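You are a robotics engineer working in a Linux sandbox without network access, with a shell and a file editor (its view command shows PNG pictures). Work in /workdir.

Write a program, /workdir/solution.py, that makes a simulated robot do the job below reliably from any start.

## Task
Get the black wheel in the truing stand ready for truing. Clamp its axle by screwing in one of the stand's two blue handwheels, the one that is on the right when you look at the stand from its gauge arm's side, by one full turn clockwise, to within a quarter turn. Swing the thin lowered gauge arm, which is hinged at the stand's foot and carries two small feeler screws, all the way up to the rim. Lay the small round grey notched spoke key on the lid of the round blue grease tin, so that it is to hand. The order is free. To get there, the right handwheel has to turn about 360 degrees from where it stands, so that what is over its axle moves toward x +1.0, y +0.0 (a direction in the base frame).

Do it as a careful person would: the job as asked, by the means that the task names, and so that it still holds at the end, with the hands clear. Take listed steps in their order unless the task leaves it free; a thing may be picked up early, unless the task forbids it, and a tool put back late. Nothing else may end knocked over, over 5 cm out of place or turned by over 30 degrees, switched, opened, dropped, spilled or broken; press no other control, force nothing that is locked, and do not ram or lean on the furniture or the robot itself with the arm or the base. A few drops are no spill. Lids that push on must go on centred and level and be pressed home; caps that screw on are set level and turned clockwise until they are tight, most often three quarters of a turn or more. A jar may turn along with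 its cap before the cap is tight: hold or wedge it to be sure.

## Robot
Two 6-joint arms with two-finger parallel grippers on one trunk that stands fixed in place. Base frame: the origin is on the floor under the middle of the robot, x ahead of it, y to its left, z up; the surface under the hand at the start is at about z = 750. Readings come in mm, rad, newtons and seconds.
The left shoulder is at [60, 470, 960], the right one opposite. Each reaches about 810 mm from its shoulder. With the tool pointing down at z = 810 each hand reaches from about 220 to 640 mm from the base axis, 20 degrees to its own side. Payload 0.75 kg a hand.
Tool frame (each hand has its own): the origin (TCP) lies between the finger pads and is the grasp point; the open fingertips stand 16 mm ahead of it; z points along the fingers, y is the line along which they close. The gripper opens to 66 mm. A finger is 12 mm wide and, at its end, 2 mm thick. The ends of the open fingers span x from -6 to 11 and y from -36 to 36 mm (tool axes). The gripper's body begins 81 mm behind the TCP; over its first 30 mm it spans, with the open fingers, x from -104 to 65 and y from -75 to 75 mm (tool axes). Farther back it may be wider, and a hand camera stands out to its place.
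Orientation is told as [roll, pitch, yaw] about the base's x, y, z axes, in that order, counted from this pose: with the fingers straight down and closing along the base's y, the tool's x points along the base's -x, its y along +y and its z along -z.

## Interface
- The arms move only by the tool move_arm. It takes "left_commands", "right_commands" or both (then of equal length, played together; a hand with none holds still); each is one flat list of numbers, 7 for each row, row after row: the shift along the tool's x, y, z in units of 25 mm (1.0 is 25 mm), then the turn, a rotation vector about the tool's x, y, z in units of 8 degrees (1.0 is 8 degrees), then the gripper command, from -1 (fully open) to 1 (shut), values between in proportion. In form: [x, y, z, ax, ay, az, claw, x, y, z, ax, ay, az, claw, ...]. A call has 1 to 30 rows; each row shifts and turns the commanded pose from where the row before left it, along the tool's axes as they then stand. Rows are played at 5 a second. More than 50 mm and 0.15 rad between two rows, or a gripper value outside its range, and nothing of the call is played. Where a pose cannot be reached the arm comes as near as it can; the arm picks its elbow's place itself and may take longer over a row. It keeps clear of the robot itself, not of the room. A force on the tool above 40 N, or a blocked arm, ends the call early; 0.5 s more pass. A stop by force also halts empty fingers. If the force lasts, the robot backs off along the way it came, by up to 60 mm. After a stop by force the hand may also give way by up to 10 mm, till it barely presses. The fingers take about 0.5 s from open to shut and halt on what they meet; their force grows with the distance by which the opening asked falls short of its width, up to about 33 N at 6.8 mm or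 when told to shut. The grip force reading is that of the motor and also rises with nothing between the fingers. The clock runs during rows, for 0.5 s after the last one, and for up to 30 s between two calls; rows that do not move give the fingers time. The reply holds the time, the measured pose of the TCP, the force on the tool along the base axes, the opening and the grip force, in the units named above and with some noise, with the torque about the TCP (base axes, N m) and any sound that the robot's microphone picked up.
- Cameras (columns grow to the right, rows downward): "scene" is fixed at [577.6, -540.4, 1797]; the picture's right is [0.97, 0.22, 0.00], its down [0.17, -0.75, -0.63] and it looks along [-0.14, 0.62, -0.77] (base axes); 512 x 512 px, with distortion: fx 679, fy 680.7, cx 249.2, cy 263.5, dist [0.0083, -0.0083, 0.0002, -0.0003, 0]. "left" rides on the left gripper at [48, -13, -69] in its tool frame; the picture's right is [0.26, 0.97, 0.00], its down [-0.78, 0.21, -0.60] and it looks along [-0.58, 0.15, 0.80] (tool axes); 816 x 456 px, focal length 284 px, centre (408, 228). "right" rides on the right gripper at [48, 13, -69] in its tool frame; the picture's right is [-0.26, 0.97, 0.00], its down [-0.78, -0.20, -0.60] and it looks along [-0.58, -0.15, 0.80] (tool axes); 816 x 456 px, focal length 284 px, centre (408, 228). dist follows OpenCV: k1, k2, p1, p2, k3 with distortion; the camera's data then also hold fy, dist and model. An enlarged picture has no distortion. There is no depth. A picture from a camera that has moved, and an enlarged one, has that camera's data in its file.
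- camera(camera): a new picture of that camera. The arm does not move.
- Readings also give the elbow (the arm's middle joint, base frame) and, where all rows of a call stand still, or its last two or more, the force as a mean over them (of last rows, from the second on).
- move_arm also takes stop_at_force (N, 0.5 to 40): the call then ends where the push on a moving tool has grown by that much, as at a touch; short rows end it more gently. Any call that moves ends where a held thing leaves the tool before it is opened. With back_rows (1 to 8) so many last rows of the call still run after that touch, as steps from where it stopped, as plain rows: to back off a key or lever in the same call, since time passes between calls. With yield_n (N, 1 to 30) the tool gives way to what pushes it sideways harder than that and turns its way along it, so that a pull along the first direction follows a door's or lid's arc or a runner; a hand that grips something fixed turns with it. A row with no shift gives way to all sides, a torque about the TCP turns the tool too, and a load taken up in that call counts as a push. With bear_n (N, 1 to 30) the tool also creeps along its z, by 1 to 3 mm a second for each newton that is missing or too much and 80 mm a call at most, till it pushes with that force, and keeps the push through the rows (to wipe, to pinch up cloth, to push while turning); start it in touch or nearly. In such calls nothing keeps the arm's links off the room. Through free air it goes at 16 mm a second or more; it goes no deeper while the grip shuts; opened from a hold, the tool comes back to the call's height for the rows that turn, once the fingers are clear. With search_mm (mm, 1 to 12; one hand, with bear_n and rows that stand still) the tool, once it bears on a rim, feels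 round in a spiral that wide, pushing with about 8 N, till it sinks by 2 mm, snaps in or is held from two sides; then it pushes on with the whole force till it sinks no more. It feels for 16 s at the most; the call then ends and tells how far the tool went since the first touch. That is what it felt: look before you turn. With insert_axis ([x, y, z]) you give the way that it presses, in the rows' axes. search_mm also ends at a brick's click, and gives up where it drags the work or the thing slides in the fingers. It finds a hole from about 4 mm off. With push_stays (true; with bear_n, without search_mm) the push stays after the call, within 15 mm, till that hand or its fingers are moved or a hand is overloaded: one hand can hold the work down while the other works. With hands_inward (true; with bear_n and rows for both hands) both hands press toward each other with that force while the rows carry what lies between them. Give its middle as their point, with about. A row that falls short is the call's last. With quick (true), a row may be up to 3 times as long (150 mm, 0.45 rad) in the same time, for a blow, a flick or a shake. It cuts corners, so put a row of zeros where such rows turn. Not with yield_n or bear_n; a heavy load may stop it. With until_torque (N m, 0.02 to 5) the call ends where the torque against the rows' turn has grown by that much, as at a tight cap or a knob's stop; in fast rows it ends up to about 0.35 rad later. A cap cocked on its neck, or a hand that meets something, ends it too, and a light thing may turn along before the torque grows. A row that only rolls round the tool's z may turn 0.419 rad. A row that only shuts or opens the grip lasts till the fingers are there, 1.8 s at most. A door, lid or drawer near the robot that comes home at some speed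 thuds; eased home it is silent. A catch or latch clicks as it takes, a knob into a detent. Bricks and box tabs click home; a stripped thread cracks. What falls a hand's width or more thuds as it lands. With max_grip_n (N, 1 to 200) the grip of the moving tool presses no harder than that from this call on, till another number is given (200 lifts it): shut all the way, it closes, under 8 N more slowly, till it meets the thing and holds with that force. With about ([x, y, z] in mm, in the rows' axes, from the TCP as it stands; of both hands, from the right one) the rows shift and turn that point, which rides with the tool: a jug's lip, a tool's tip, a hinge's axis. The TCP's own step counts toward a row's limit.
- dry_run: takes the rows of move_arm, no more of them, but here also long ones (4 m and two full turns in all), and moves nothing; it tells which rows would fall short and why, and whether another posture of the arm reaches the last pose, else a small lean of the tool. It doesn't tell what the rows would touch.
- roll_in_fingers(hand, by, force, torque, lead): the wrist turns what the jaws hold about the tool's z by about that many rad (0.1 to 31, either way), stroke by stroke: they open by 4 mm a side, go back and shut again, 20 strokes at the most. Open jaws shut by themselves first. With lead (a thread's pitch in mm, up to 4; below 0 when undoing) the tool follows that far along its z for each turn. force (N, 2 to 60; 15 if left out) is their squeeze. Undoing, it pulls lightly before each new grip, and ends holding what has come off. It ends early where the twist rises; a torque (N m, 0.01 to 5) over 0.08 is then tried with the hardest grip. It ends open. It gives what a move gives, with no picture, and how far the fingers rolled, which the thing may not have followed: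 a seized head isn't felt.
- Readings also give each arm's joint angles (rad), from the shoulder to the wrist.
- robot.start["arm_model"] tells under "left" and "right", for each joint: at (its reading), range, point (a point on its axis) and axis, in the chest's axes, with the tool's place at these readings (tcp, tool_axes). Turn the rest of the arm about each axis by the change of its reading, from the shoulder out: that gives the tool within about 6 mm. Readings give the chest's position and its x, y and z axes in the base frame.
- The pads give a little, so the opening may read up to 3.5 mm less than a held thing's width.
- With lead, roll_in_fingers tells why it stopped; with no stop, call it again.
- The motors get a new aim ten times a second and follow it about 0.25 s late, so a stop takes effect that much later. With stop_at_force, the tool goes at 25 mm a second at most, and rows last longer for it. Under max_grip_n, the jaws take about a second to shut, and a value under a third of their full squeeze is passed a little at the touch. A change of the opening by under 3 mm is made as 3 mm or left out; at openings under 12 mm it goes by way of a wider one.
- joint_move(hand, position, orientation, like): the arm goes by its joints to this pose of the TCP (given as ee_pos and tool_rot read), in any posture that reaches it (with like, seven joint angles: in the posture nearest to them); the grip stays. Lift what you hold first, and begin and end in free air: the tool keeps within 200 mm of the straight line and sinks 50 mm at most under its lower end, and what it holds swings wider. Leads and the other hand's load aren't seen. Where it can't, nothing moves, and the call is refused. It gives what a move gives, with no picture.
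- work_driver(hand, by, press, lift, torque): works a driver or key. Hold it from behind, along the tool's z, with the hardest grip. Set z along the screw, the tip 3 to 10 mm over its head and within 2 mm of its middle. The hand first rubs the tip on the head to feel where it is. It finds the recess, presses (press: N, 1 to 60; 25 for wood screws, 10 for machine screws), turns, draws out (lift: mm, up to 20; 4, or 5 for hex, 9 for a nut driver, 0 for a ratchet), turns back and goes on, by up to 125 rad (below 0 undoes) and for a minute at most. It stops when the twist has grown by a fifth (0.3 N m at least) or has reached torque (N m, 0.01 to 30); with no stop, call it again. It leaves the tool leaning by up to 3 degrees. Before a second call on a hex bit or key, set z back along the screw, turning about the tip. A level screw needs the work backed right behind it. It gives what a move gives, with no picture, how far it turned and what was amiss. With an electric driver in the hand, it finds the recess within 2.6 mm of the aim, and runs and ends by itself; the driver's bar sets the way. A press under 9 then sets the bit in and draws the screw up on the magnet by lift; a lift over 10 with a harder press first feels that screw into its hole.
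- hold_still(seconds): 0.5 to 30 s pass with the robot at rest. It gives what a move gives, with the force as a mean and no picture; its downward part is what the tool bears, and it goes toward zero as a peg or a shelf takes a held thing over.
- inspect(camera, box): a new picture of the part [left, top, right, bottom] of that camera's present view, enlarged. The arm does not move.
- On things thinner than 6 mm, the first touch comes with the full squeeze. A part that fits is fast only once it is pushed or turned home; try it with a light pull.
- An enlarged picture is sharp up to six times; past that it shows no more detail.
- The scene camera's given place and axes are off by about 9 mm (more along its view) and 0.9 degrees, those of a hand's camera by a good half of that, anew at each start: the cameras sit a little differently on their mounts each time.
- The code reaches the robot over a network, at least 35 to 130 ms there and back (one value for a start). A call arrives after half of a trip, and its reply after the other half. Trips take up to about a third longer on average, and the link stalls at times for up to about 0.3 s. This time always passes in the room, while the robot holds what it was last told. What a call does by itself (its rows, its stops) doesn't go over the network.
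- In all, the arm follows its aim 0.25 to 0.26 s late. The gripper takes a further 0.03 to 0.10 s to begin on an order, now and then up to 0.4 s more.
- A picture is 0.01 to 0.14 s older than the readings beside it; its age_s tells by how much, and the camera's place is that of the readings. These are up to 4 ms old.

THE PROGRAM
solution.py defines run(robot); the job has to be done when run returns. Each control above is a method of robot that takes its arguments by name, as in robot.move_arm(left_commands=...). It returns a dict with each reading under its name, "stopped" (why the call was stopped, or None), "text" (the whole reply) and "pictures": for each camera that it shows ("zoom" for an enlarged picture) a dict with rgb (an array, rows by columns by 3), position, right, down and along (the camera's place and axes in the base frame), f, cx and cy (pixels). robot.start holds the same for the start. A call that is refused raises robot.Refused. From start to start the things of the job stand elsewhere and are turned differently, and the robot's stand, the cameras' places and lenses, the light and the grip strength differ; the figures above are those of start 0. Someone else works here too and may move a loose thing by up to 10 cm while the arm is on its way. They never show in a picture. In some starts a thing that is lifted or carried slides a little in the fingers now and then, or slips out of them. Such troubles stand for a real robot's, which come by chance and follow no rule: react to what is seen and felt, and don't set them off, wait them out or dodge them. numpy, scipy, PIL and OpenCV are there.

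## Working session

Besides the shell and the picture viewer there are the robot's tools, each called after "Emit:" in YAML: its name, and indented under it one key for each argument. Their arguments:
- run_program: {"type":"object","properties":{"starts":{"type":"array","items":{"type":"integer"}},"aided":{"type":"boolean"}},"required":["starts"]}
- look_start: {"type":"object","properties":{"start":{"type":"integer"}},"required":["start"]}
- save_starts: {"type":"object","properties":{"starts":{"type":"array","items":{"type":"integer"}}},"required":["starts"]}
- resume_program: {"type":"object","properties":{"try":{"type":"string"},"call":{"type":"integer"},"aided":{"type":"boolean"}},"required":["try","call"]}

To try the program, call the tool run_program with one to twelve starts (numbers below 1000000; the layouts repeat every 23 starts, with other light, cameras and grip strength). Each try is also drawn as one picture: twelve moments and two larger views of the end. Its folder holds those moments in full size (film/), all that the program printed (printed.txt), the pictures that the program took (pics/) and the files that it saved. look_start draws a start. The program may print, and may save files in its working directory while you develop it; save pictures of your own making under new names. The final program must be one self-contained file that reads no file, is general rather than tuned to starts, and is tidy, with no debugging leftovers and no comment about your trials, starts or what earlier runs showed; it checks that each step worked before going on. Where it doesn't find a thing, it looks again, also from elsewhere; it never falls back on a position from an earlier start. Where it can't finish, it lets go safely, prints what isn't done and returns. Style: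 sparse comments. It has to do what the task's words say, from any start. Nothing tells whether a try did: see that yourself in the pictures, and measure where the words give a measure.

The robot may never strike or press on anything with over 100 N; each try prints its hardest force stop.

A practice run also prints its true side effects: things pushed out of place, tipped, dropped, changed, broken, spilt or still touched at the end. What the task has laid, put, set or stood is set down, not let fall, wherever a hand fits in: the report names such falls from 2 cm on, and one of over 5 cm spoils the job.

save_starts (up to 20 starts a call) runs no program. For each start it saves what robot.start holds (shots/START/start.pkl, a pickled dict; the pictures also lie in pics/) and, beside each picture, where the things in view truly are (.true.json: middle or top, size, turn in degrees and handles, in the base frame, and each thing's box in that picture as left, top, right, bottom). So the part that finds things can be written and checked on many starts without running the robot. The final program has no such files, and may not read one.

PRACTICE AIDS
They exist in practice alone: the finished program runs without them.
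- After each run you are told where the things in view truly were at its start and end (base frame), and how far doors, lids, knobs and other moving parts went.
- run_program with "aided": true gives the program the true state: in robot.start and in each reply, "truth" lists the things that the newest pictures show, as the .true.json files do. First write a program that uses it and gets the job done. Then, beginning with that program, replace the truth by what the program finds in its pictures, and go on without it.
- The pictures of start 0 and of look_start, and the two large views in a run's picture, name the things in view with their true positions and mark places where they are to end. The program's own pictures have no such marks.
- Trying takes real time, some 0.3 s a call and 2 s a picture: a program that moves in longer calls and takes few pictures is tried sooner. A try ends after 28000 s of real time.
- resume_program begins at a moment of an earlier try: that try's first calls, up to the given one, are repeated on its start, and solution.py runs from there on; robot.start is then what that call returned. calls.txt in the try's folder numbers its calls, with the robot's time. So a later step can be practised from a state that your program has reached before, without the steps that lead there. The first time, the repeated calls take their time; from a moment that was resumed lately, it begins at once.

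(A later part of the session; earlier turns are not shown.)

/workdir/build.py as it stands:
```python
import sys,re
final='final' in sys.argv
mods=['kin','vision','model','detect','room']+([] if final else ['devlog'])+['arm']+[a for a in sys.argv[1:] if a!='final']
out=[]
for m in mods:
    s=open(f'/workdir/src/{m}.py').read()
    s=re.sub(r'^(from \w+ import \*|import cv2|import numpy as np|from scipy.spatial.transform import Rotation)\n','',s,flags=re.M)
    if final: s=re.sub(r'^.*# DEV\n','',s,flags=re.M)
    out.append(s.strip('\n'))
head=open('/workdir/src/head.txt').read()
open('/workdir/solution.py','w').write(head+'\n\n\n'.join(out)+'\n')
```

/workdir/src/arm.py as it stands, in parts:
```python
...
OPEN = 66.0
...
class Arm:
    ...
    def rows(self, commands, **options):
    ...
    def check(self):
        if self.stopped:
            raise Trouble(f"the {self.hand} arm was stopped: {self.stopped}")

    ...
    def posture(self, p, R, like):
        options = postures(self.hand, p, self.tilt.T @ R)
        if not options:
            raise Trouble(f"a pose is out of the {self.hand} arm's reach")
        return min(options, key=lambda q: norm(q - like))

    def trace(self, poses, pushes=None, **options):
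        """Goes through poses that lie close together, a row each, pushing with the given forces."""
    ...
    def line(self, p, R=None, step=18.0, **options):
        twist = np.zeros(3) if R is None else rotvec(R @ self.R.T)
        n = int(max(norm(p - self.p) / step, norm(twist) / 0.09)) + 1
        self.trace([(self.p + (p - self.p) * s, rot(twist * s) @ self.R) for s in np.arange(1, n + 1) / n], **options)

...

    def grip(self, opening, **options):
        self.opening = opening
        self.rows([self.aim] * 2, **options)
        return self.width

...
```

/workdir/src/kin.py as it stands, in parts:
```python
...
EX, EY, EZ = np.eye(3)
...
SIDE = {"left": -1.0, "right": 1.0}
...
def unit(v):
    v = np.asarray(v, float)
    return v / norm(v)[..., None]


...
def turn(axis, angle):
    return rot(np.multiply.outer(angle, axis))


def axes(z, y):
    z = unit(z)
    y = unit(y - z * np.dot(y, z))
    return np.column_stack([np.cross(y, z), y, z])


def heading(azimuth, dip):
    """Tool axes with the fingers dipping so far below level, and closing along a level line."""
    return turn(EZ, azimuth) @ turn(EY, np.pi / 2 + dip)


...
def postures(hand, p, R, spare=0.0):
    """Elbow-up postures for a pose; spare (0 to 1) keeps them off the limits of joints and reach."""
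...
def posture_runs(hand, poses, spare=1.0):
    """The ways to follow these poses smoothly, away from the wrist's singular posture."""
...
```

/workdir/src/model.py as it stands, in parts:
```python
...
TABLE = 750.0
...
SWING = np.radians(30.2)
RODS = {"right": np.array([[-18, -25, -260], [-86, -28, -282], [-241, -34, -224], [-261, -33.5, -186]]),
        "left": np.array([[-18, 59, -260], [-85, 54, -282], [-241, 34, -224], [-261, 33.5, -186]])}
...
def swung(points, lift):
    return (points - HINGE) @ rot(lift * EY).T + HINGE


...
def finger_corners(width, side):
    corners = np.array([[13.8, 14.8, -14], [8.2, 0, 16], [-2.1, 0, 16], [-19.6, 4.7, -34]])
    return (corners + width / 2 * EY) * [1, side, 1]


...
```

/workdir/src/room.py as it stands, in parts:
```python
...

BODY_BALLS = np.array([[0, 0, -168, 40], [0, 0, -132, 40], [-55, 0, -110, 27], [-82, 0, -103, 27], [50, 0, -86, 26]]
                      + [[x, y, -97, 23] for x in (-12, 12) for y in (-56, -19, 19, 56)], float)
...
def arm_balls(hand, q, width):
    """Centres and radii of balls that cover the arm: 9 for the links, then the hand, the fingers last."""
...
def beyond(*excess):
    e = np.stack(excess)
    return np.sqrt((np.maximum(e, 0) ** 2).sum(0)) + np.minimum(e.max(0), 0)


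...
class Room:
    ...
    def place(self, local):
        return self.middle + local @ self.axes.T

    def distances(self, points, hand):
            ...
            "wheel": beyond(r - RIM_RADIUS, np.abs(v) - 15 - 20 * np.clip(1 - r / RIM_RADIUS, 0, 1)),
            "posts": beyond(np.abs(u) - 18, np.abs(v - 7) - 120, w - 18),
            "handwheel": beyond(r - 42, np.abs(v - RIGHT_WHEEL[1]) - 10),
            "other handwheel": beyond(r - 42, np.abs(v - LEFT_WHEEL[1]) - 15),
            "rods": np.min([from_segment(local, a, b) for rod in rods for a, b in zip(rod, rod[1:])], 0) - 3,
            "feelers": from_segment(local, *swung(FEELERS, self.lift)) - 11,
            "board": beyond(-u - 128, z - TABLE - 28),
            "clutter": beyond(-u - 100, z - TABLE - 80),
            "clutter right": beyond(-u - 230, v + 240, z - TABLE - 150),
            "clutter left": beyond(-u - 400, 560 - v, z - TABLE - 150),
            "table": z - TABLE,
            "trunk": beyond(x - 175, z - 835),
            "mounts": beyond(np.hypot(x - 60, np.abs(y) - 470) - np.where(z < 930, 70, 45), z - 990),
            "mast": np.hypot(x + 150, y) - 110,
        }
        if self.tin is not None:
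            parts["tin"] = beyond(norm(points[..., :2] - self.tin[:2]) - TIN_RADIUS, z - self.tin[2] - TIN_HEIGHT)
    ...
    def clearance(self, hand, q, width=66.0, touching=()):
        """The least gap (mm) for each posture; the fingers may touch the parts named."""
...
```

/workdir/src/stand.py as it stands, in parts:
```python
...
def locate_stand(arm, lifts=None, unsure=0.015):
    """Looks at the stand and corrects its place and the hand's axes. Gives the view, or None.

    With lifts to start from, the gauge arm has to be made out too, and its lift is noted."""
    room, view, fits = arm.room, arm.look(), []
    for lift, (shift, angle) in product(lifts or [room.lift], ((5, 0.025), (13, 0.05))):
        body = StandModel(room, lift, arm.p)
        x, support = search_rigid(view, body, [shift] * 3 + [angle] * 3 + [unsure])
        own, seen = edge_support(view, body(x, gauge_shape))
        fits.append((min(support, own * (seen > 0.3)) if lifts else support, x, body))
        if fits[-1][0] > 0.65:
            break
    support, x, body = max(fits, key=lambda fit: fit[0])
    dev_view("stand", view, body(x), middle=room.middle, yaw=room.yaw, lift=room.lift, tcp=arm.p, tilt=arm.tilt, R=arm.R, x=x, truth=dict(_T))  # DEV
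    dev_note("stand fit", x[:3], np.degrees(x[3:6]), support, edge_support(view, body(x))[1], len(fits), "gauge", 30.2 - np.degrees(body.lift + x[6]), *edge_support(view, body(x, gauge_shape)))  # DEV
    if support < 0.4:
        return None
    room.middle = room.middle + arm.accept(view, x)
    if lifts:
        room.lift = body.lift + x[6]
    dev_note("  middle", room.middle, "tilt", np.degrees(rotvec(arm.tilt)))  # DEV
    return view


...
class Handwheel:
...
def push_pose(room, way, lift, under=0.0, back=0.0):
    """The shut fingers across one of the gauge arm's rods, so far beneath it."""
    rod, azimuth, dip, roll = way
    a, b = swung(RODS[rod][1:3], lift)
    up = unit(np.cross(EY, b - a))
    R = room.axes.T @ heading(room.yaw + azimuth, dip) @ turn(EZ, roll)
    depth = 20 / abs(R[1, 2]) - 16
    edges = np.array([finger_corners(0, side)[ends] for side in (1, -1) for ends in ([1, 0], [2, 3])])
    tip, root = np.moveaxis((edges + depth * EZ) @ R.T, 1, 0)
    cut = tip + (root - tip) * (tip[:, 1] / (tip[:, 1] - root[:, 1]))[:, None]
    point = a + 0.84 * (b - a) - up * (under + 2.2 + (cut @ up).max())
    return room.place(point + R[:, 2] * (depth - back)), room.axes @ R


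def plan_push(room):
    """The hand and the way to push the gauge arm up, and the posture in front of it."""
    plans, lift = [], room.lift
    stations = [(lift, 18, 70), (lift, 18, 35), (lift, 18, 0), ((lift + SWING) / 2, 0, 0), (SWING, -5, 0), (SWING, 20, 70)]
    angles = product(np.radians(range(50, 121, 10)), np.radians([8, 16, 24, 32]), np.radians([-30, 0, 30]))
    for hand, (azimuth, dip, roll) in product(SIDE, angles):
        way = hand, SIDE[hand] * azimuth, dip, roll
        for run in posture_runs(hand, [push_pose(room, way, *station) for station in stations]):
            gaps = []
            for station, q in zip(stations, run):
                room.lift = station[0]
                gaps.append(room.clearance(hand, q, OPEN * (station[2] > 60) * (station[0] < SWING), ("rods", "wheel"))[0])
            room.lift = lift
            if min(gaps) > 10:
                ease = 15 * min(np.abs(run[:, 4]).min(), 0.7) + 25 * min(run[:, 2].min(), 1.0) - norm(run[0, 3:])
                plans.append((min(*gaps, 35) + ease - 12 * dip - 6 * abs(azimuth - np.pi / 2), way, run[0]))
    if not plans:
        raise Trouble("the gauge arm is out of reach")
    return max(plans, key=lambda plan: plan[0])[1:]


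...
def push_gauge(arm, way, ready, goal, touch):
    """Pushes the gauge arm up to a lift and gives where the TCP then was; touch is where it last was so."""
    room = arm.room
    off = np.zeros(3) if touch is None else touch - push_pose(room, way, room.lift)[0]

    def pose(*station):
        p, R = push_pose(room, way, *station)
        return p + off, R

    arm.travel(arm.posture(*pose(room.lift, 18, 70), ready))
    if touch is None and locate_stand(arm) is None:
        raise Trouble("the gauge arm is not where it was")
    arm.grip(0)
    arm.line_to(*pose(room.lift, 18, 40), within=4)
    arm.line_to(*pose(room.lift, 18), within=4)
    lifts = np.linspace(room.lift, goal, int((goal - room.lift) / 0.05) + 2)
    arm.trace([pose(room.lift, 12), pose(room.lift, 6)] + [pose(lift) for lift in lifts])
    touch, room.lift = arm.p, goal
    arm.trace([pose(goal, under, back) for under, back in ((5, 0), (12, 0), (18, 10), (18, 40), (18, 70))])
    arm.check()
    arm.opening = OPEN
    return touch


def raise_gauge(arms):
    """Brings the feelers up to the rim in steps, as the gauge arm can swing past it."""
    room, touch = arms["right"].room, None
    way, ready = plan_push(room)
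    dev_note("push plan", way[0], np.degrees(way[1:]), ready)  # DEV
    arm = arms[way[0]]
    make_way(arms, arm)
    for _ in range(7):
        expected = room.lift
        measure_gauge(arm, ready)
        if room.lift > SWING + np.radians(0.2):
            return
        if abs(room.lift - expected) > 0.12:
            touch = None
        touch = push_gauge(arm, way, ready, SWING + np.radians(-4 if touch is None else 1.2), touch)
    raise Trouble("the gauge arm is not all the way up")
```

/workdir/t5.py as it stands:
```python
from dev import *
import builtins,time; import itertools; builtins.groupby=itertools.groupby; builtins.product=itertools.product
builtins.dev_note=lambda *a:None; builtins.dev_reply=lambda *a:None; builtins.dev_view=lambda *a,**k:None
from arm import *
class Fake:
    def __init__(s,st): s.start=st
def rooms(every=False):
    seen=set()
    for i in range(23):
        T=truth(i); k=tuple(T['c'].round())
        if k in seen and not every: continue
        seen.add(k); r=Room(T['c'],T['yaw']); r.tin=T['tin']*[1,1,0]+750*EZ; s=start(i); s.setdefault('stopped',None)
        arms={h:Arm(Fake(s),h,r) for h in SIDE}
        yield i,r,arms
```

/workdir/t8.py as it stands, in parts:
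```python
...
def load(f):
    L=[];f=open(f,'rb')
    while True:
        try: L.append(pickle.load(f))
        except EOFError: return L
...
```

View /workdir/o.png

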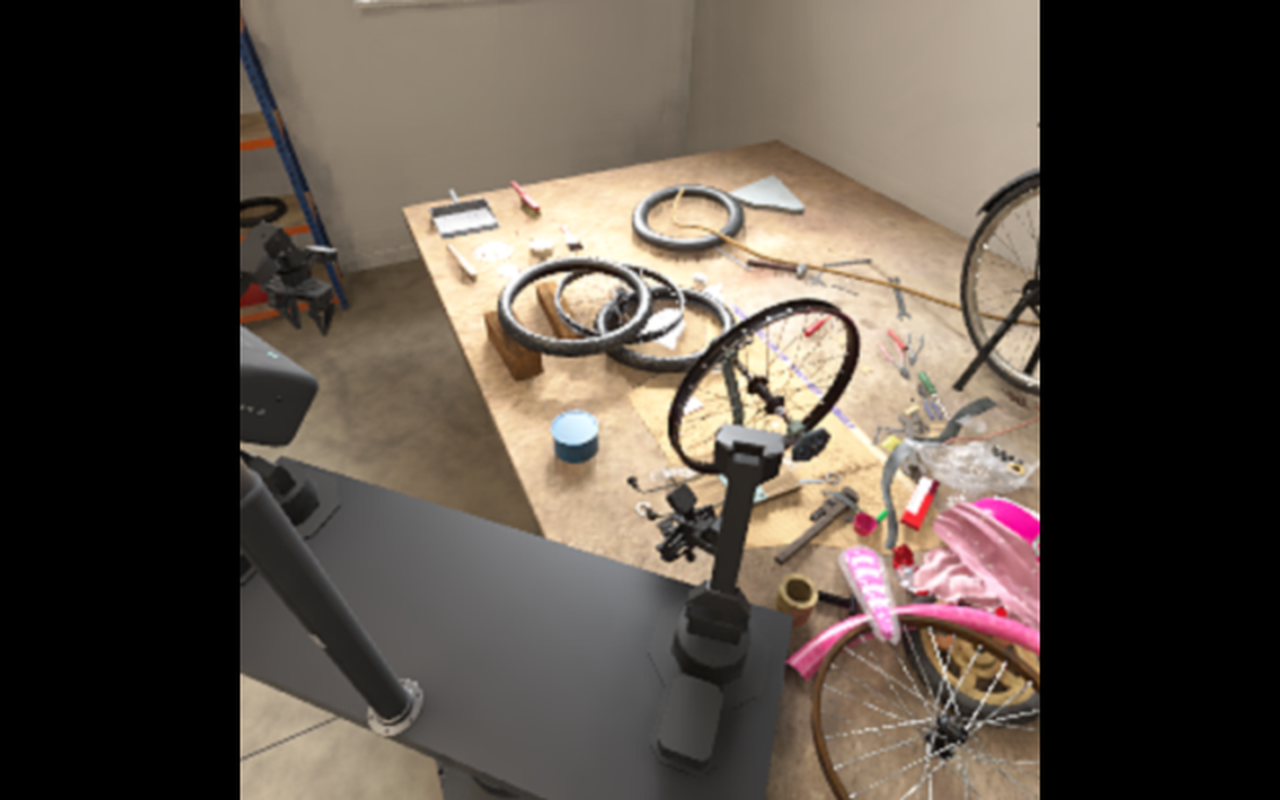

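```bash
cd /workdir && python3 - <<'EOF'
def sub(path,old,new):
    s=open(path).read(); assert s.count(old)==1,(path,old,s.count(old)); open(path,'w').write(s.replace(old,new))
sub('src/room.py','[-55, 0, -110, 27], [-82, 0, -103, 27]','[-52, 0, -112, 30], [-86, 0, -111, 34]')
sub('src/room.py','beyond(-u - 230, v + 240, z - TABLE - 150)','beyond(-u - 230, v + 280, z - TABLE - 150)')
EOF
cat > t6b.py <<'EOF'
from t5 import *
from stand import *
def why(room,hand,q,width,touching):
    centres, radii = arm_balls(hand, q, width)
    parts = room.distances(centres, hand)
    parts["mounts"][:, :3] = np.inf
    for name in touching: parts[name][:, -10:] = np.inf
    parts['feelers'][:,-10:]+=12
    names=list(parts); g=np.array([(parts[k]-radii).min(1) for k in names])
    return g.min(0),np.array(names)[g.argmin(0)]
def push_pose(room, way, lift, under=0.0, back=0.0):
    rod, along, azimuth, dip, roll = way
    a, b = swung(RODS[rod][1:3], lift)
    up = unit(np.cross(EY, b - a))
    R = room.axes.T @ heading(room.yaw + azimuth, dip) @ turn(EZ,roll)
    depth = 18 / abs(R[1, 2]) - 16
    edges = np.array([finger_corners(0, side)[ends] for side in (1, -1) for ends in ([1, 0], [2, 3])])
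    tip, root = np.moveaxis((edges + depth * EZ) @ R.T, 1, 0)
    cut = tip + (root - tip) * (tip[:, 1] / (tip[:, 1] - root[:, 1]))[:, None]
    point = a + along * (b - a) - up * (under + 2.2 + (cut @ up).max())
    return room.place(point + R[:, 2] * (depth - back)), room.axes @ R
for i,r,A in rooms(True):
  if i in (5,15,18):
    print('layout',i,r.middle,r.yaw,r.tin)
    lift=0
    stations = [(lift, 18, 70), (lift, 18, 35), (lift, 18, 0), ((lift + SWING) / 2, 0, 0), (SWING, -5, 0), (SWING, 20, 70)]
    for hand,rod in (('right','right'),('right','left'),('left','left')):
        W=[];Q=[]
        for al,az,dip,roll in product((.8,.9),list(range(20,51,10))+list(range(100,151,10)),(8,16,24,32,40),range(-150,181,30)):
            way=rod,al,SIDE[rod]*np.radians(az),np.radians(dip),np.radians(roll)
            if not postures(hand,*push_pose(r,way,0)): continue
            for run in posture_runs(hand,[push_pose(r,way,*s) for s in stations],.7):
                W.append((al,az,dip,roll));Q.append(run)
        if not Q: continue
        Q=np.array(Q);G=[];N=[]
        for k,s in enumerate(stations):
            r.lift=s[0]; g,n=why(r,hand,Q[:,k],0,("rods","wheel"));G.append(g);N.append(n)
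        r.lift=0;G=np.array(G);N=np.array(N)
        print('  ',hand,rod,len(Q))
        for j in np.argsort(-G.min(0))[:7]: print('     ',W[j],G[:,j].round(),N[G[:,j].argmin(),j],Q[j,2].round(1),Q[j,:,2].max().round(2))
EOF
time python3 t6b.py
```

```text
layout 5 [ 468.71 -459.29 1098.4 ] -0.7853981633974483 [511. -11. 750.]
   right right 1460
      (0.9, 120, 24, -30) [21. 19. 20. 27. 22. 51.] trunk [-0.   0.4  2.7 -1.4 -1.1 -0.5] 2.74
      (0.9, 120, 24, 0) [22. 23. 19. 30. 25. 48.] trunk [-0.   0.4  2.7 -1.3 -1.1  0. ] 2.74
      (0.8, 120, 24, 0) [18. 17. 15. 28. 24. 37.] clutter [-0.1  0.4  2.7 -1.4 -1.1  0. ] 2.69
      (0.9, 110, 32, 0) [30. 30. 19. 19. 15. 45.] wheel [ 0.1  0.3  2.8 -1.1 -1.   0.1] 2.89
      (0.9, 110, 32, -30) [32. 18. 14. 21. 17. 41.] trunk [ 0.1  0.2  2.8 -1.1 -1.  -0.4] 2.88
      (0.8, 110, 32, 0) [37. 29. 23. 17. 13. 56.] wheel [ 0.   0.3  2.8 -1.1 -1.   0.1] 2.84
      (0.8, 110, 32, -30) [29. 20. 14. 18. 13. 50.] feelers [ 0.   0.3  2.8 -1.2 -1.  -0.4] 2.83
   right left 262
      (0.9, 20, 8, -30) [22. 17. 13. 41. 56. 13.] table [ 1.1  0.9  1.8 -1.   1.7  2.2] 1.76
      (0.8, 30, 16, -120) [35. 26. 11. 10. 16. 84.] feelers [ 1.   0.9  1.6 -0.8  1.7  0.6] 1.75
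      (0.8, 30, 16, -30) [50. 33.  9. 18. 27. 88.] feelers [ 1.   0.8  1.7 -0.8  1.7  2.1] 1.75
      (0.8, 20, 8, -30) [17. 12.  7. 32. 53. 21.] table [ 1.   0.9  1.8 -1.   1.7  2.2] 1.76
      (0.9, 30, 24, -90) [36. 22.  8.  6. 10. 69.] feelers [ 1.   0.8  1.7 -0.7  1.6  1.1] 1.76
      (0.9, 20, 16, -30) [51. 32.  6. 21. 74. 44.] feelers [ 1.   0.8  1.8 -0.9  1.6  2.2] 1.84
      (0.9, 40, 32, -30) [38. 28.  5.  9. 20. 69.] feelers [ 1.   0.7  1.7 -0.6  1.7  2.1] 1.67
layout 15 [ 504.71 -494.29 1098.4 ] -0.7853981633974483 [ 554. -107.  750.]
   right right 1514
      (0.9, 120, 24, -30) [22. 30. 28. 27. 22. 51.] wheel [-0.2  0.4  2.6 -1.6 -1.1 -0.3] 2.58
      (0.9, 120, 24, 0) [22. 30. 27. 30. 25. 48.] clutter right [-0.2  0.4  2.6 -1.6 -1.1  0.2] 2.59
      (0.9, 100, 32, 0) [41. 42. 17. 19. 18. 47.] feelers [-0.   0.3  2.8 -1.  -1.   0.1] 2.86
      (0.9, 110, 32, -30) [46. 43. 16. 21. 17. 41.] feelers [-0.1  0.3  2.7 -1.4 -1.  -0.3] 2.72
      (0.8, 120, 24, 0) [18. 17. 15. 28. 24. 37.] clutter [-0.2  0.5  2.5 -1.6 -1.2  0.2] 2.53
      (0.9, 110, 24, -30) [15. 25. 26. 31. 28. 52.] clutter right [-0.2  0.4  2.7 -1.3 -1.1 -0.4] 2.72
      (0.9, 110, 32, 0) [45. 47. 19. 19. 15. 45.] wheel [-0.1  0.3  2.7 -1.3 -1.   0.2] 2.73
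   right left 309
      (0.9, 30, 8, -30) [39. 34. 28. 32. 40. 90.] feelers [ 0.9  0.9  1.7 -0.9  1.8  2.1] 1.76
      (0.8, 30, 8, -30) [33. 28. 20. 27. 36. 95.] feelers [ 0.9  0.9  1.7 -1.   1.8  2.1] 1.75
      (0.9, 30, 16, -30) [54. 42. 18. 23. 33. 84.] feelers [ 0.9  0.8  1.7 -0.9  1.7  2.1] 1.76
      (0.9, 30, 8, 120) [26. 21. 16. 26. 38. 89.] table [ 0.9  0.9  1.7 -0.9  1.8 -1.5] 1.76
      (0.9, 40, 24, -30) [47. 34. 15. 19. 29. 76.] feelers [ 0.9  0.8  1.6 -0.7  1.7  2.1] 1.65
      (0.9, 30, 8, -60) [31. 26. 14. 21. 35. 89.] feelers [ 0.9  0.9  1.7 -0.9  1.8  1.6] 1.76
      (0.9, 30, 8, -120) [23. 18. 13. 23. 30. 84.] table [ 0.9  0.9  1.7 -0.9  1.8  0.6] 1.76
layout 18 [ 504.71 -424.29 1098.4 ] -0.7853981633974483 [532. -28. 750.]
   right right 1678
      (0.9, 120, 24, -30) [22. 30. 28. 27. 22. 51.] wheel [ 0.1  0.4  2.6 -1.3 -1.1 -0.4] 2.65
      (0.9, 120, 24, 0) [22. 30. 27. 30. 25. 48.] clutter right [ 0.1  0.4  2.6 -1.2 -1.1  0.1] 2.66
      (0.9, 100, 32, 0) [41. 42. 17. 19. 18. 47.] feelers [ 0.4  0.3  2.7 -0.6 -0.9  0.1] 2.89
      (0.9, 110, 32, -30) [46. 43. 16. 21. 17. 41.] feelers [ 0.3  0.3  2.7 -1.  -0.9 -0.3] 2.77
      (0.8, 120, 24, 0) [18. 17. 15. 28. 24. 37.] clutter [ 0.1  0.5  2.5 -1.3 -1.1  0.1] 2.61
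      (0.9, 110, 24, -30) [15. 25. 26. 31. 28. 52.] clutter right [ 0.2  0.4  2.7 -1.  -1.1 -0.4] 2.8
      (0.9, 110, 32, 0) [45. 47. 19. 19. 15. 45.] wheel [ 0.3  0.3  2.7 -1.  -0.9  0.2] 2.78
   right left 150
      (0.9, 20, 8, 120) [17. 12.  7. 18. 31. 77.] table [ 1.   1.   1.5 -1.   1.8 -1.6] 1.66
      (0.9, 30, 24, -90) [36. 22.  8.  6. 10. 69.] feelers [ 1.   0.9  1.4 -0.7  1.7  1. ] 1.51
      (0.9, 20, 16, -30) [51. 32.  6. 21. 74. 73.] feelers [ 1.   0.9  1.6 -0.9  1.7  2. ] 1.61
      (0.8, 20, 16, -30) [45. 23.  3. 17. 70. 77.] feelers [ 1.   0.9  1.6 -1.   1.7  2. ] 1.61
      (0.9, 30, 24, -120) [46. 29.  2.  5. 15. 78.] feelers [ 1.   0.9  1.4 -0.8  1.7  0.5] 1.51
      (0.9, 20, 16, 120) [28. 25.  2.  9. 22. 86.] feelers [ 1.   0.9  1.6 -0.9  1.7 -1.6] 1.66
      (0.8, 20, 8, 120) [11.  6.  1.  9. 24. 75.] table [ 1.   1.   1.5 -1.   1.8 -1.6] 1.66
real	0m35.137s
user	0m33.814s
sys	0m1.329s
```

```bash
cd /workdir && python3 - <<'EOF'
def sub(path,old,new):
    s=open(path).read(); assert s.count(old)==1,(path,old,s.count(old)); open(path,'w').write(s.replace(old,new))
S='src/stand.py'
sub(S,'depth = 20 / abs','depth = 18 / abs')
sub(S,'a + 0.84 *','a + 0.88 *')
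sub(S,'range(50, 121, 10)','range(50, 131, 10)')
sub(S,'''gaps.append(room.clearance(hand, q, OPEN * (station[2] > 60) * (station[0] < SWING), ("rods", "wheel"))[0])''',
 '''gaps.append(room.clearance(hand, q, 0.0, touching=("rods", "feelers", "wheel"))[0])''')
sub(S,'''                plans.append((min(*gaps, 35) + ease - 12 * dip - 6 * abs(azimuth - np.pi / 2), way, run[0]))''',
'''                ease -= 40 * max(run[:, 2].max() - 2.6, 0) + 15 * dip + 6 * abs(azimuth - np.pi / 2)
                plans.append((min(*gaps, 35) + ease, way, run[0]))''')
sub(S,'''        if fits[-1][0] > 0.65:
''','''        if max(fit[0] for fit in fits) > (0.65 if len(fits) == 1 else 0.5):
''')
sub(S,'''    touch, room.lift = arm.p, goal
    arm.trace([pose(goal, under, back) for under, back in ((5, 0), (12, 0), (18, 10), (18, 40), (18, 70))])
    arm.check()
''','''    arm.make_up(pose(goal)[0], unit(pose(goal)[0] - pose(goal - 0.02)[0]))
    touch, room.lift = arm.p, goal
    arm.line(*pose(goal, 16), step=6)
    arm.line(*pose(goal, 18, 70))
    arm.check()
''')
sub(S,"SWING + np.radians(-4 if touch is None else 1.2)","SWING + np.radians(-3.5 if touch is None else 1.3)")
sub('src/arm.py','''    def grip(self, opening''','''    def make_up(self, p, way, most=16.0):
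        """Adds to the command what the tool still lacks of p along a way, as under a light load."""
        for _ in range(4):
            lack = min((p - self.p) @ way, most)
            if lack < 1.0 or self.stopped:
                return
            most -= lack
            self.rows([self.aim + self.posture(self.p + lack * way, self.R, self.q) - self.q])

    def grip(self, opening''')
EOF
cat > t6.py <<'EOF'
from t5 import *
from stand import *
for i,r,A in rooms():
    t=time.time()
    try: way,q=plan_push(r)
    except Trouble as e: print(i,e); continue
    h=way[0]
    g=[why(r,h,q,66,top=1)[0]]
    for st in [(0,18,0),(SWING/2,0,0),(SWING,-5,0),(SWING,20,70)]:
        r.lift=st[0]; g.append(why(r,h,A[h].posture(*push_pose(r,way,*st),q),0,('rods','wheel'),1)[0])
    print(i,h,np.degrees(way[1:]),q,g,round(time.time()-t,1))
EOF
python3 t6.py; python3 build.py stand key main
```

```text
0 left [-100.   16.    0.] [ 0.38  0.73  1.71 -1.6  -1.23  0.74] [(34, 'tin', 13), (40, 'table', 13), (31, 'feelers', 30), (29, 'feelers', 30), (62, 'feelers', 23)] 1.2
1 right [70.  8. 30.] [ 0.86  0.68  2.1  -0.41 -1.1   0.67] [(40, 'feelers', 23), (29, 'feelers', 26), (21, 'feelers', 25), (23, 'feelers', 25), (57, 'clutter right', 18)] 1.1
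3 right [70.  8. 30.] [ 0.38  0.63  2.28 -0.88 -1.28  0.7 ] [(40, 'feelers', 23), (29, 'feelers', 26), (21, 'feelers', 25), (23, 'feelers', 25), (57, 'clutter right', 18)] 0.9
5 right [120.  24.   0.] [-0.4   0.25  2.73 -1.77 -1.18  0.17] [(17, 'rods', 27), (20, 'trunk', 21), (28, 'feelers', 26), (22, 'feelers', 26), (44, 'feelers', 29)] 0.3
6 left [-90.  16.   0.] [ 0.52  0.69  1.8  -1.32 -1.04  0.66] [(44, 'rods', 22), (40, 'feelers', 30), (29, 'feelers', 30), (28, 'feelers', 30), (64, 'feelers', 22)] 1.0
7 right [70.  8. 30.] [ 0.76  0.72  1.96 -0.54 -1.03  0.76] [(40, 'feelers', 23), (29, 'feelers', 26), (21, 'feelers', 25), (23, 'feelers', 25), (57, 'clutter right', 18)] 0.9
9 left [-100.    8.   30.] [ 0.51  0.77  1.8  -1.36 -1.27  0.04] [(36, 'rods', 22), (37, 'table', 13), (36, 'feelers', 25), (30, 'feelers', 25), (69, 'feelers', 23)] 1.1
10 right [70.  8. 30.] [ 0.45  0.7   2.03 -0.86 -1.15  0.83] [(40, 'feelers', 23), (29, 'feelers', 26), (21, 'feelers', 25), (23, 'feelers', 25), (57, 'clutter right', 18)] 0.9
15 right [120.  24.   0.] [-0.48  0.31  2.57 -1.89 -1.22  0.28] [(17, 'rods', 27), (27, 'rods', 18), (28, 'feelers', 26), (22, 'feelers', 26), (44, 'feelers', 29)] 0.3
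18 right [120.  24.   0.] [-0.17  0.28  2.65 -1.58 -1.14  0.24] [(17, 'rods', 27), (27, 'rods', 18), (28, 'feelers', 26), (22, 'feelers', 26), (44, 'feelers', 29)] 0.4
```

```bash
cd /workdir && sed -i 's/(lift, 18, 70), (lift, 18, 35)/(lift, 18, 78), (lift, 18, 35)/; s/pose(room.lift, 18, 70), ready/pose(room.lift, 18, 78), ready/' src/stand.py && python3 build.py stand key main && cat > sh.sh <<'EOF'
#!/bin/bash
# brief log of a run dir
grep -v "^view\|arrived\|^route\|^    [lr] .* $\|^      off\|^mount\|middle" $1/dev.txt | cut -c1-${2:-170}
EOF
chmod +x sh.sh
```

```text
(no output)
```

Emit:
run_program:
  starts: [0,5]
  aided: true

```text
start 0: the program ran to its end; ended at 83 s after 43 calls; force stops 0; side effects: none; picture: runs/019_start0/film.png
truly, at the start (base frame, mm): right handwheel middle [656.0, -133.0, 1092.0], turned to -360.0 degrees (shut 2160.0, open -3240.0); gauge arm middle [512.0, 26.0, 856.0], turned to 30.2 degrees (shut 0.0, open 32.0); round spoke key middle [401.0, 35.0, 753.0], turned -174.0 degrees; blue grease tin middle [382.0, 310.0, 786.0], turned 16.0 degrees
truly, at the end (base frame, mm): right handwheel middle [657.0, -133.0, 1092.0], turned to -360.0 degrees (shut 2160.0, open -3240.0); gauge arm middle [538.0, 23.0, 918.0], turned to -0.7 degrees (shut 0.0, open 32.0); round spoke key middle [396.0, 305.0, 825.0], turned -84.0 degrees; blue grease tin middle [390.0, 309.0, 786.0], turned 16.0 degrees
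truly, parts that move: right handwheel turns from 2160 (shut) to -3240 (open) degrees: -360 at the start, -360 to -360 on the way, -360 at the end; gauge arm turns from 0 (shut) to 32 (open) degrees: 30.2 at the start, -0.7 to 30.2 on the way, -0.7 at the end; left handwheel turns from 540 (shut) to -5400 (open) degrees: 0 at the start, 0 to 0 on the way, 0 at the end; left axle cup slides from 3 (shut) to -30 (open) mm: 0 at the start, 0 to 0 on the way, 0 at the end; wheel hub turns from 0 (shut) to 4 (open) degrees: 0 at the start, 0 to 0.4 on the way, 0.4 at the end; spare black wheel axle turns from 0 (shut) to 360 (open) degrees: -0 at the start, -0 to -0 on the way, -0 at the end; hub flanges turns from 0 (shut) to 4 (open) degrees: -0 at the start, -0.3 to -0 on the way, -0.3 at the end; black bicycle wheel axle turns from 0 (shut) to 360 (open) degrees: 0.8 at the start, 0.3 to 0.8 on the way, 0.3 at the end

start 5: the program crashed; ended at 129 s after 59 calls; force stops 1, the hardest at 47 N; side effects: spoke key is still touched; picture: runs/019_start5/film.png
truly, at the start (base frame, mm): right handwheel middle [370.0, -558.0, 1092.0], turned to -360.0 degrees (shut 2160.0, open -3240.0); gauge arm middle [380.0, -343.0, 856.0], turned to 30.2 degrees (shut 0.0, open 32.0); round spoke key middle [374.0, -242.0, 753.0], turned 166.0 degrees; blue grease tin middle [511.0, -11.0, 786.0], turned -87.0 degrees; spare bronze wheel middle [56.0, -867.0, 825.0], turned -123.0 degrees; spare bronze wheel axle middle [56.0, -867.0, 825.0], turned to 0.1 degrees (shut 0.0, open 360.0); hub flanges middle [56.0, -867.0, 825.0], turned to -0.2 degrees (shut 0.0, open 4.0); wheel hub middle [56.0, -867.0, 825.0], turned to -0.2 degrees (shut 0.0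, open 4.0); black bicycle wheel middle [469.0, -459.0, 1098.0], turned 44.0 degrees; wheel hub middle [469.0, -459.0, 1098.0], turned to 0.4 degrees (shut 0.0, open 4.0); black bicycle wheel axle middle [469.0, -459.0, 1098.0], turned to 0.8 degrees (shut 0.0, open 360.0); hub flanges middle [469.0, -459.0, 1098.0], turned to -0.3 degrees (shut 0.0, open 4.0)
truly, at the end (base frame, mm): right handwheel middle [368.0, -552.0, 1092.0], turned to -360.0 degrees (shut 2160.0, open -3240.0); gauge arm middle [400.0, -358.0, 918.0], turned to -0.4 degrees (shut 0.0, open 32.0); round spoke key middle [421.0, -32.0, 883.0], turned -109.0 degrees; blue grease tin middle [511.0, -11.0, 786.0], turned -87.0 degrees; narrow clear bag middle [494.0, -278.0, 772.0]; right feeler screw middle [308.0, -347.0, 1023.0], turned to -0.0 degrees (shut 2160.0, open -1440.0); purple hanger packet middle [741.0, -245.0, 758.0], turned 141.0 degrees; left handwheel middle [581.0, -350.0, 1106.0], turned to 0.0 degrees (shut 540.0, open -5400.0); truing stand middle [498.0, -447.0, 937.0], turned -137.0 degrees
truly, parts that move: right handwheel turns from 2160 (shut) to -3240 (open) degrees: -360 at the start, -360 to -360 on the way, -360 at the end; gauge arm turns from 0 (shut) to 32 (open) degrees: 30.2 at the start, -0.7 to 30.4 on the way, -0.4 at the end; spare bronze wheel axle turns from 0 (shut) to 360 (open) degrees: 0.1 at the start, 0.1 to 0.1 on the way, 0.1 at the end; hub flanges turns from 0 (shut) to 4 (open) degrees: -0.2 at the start, -0.2 to -0.2 on the way, -0.2 at the end; wheel hub turns from 0 (shut) to 4 (open) degrees: -0.2 at the start, -0.2 to -0.2 on the way, -0.2 at the end; wheel hub turns from 0 (shut) to 4 (open) degrees: 0.4 at the start, 0.4 to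 0.4 on the way, 0.4 at the end; black bicycle wheel axle turns from 0 (shut) to 360 (open) degrees: 0.8 at the start, -0.6 to 0.8 on the way, -0.6 at the end; hub flanges turns from 0 (shut) to 4 (open) degrees: -0.3 at the start, -0.3 to -0.3 on the way, -0.3 at the end
Traceback (most recent call last):
  File "solution.py", line 1406, in run
    Key(robot, arms).lay_on_tin()
    ~~~~~~~~~~~~~~~~~~~~~~~~~~~^^
  File "solution.py", line 1387, in lay_on_tin
    raise Trouble("the grease tin is not where it was")
<run_path>.Trouble: the grease tin is not where it was
```

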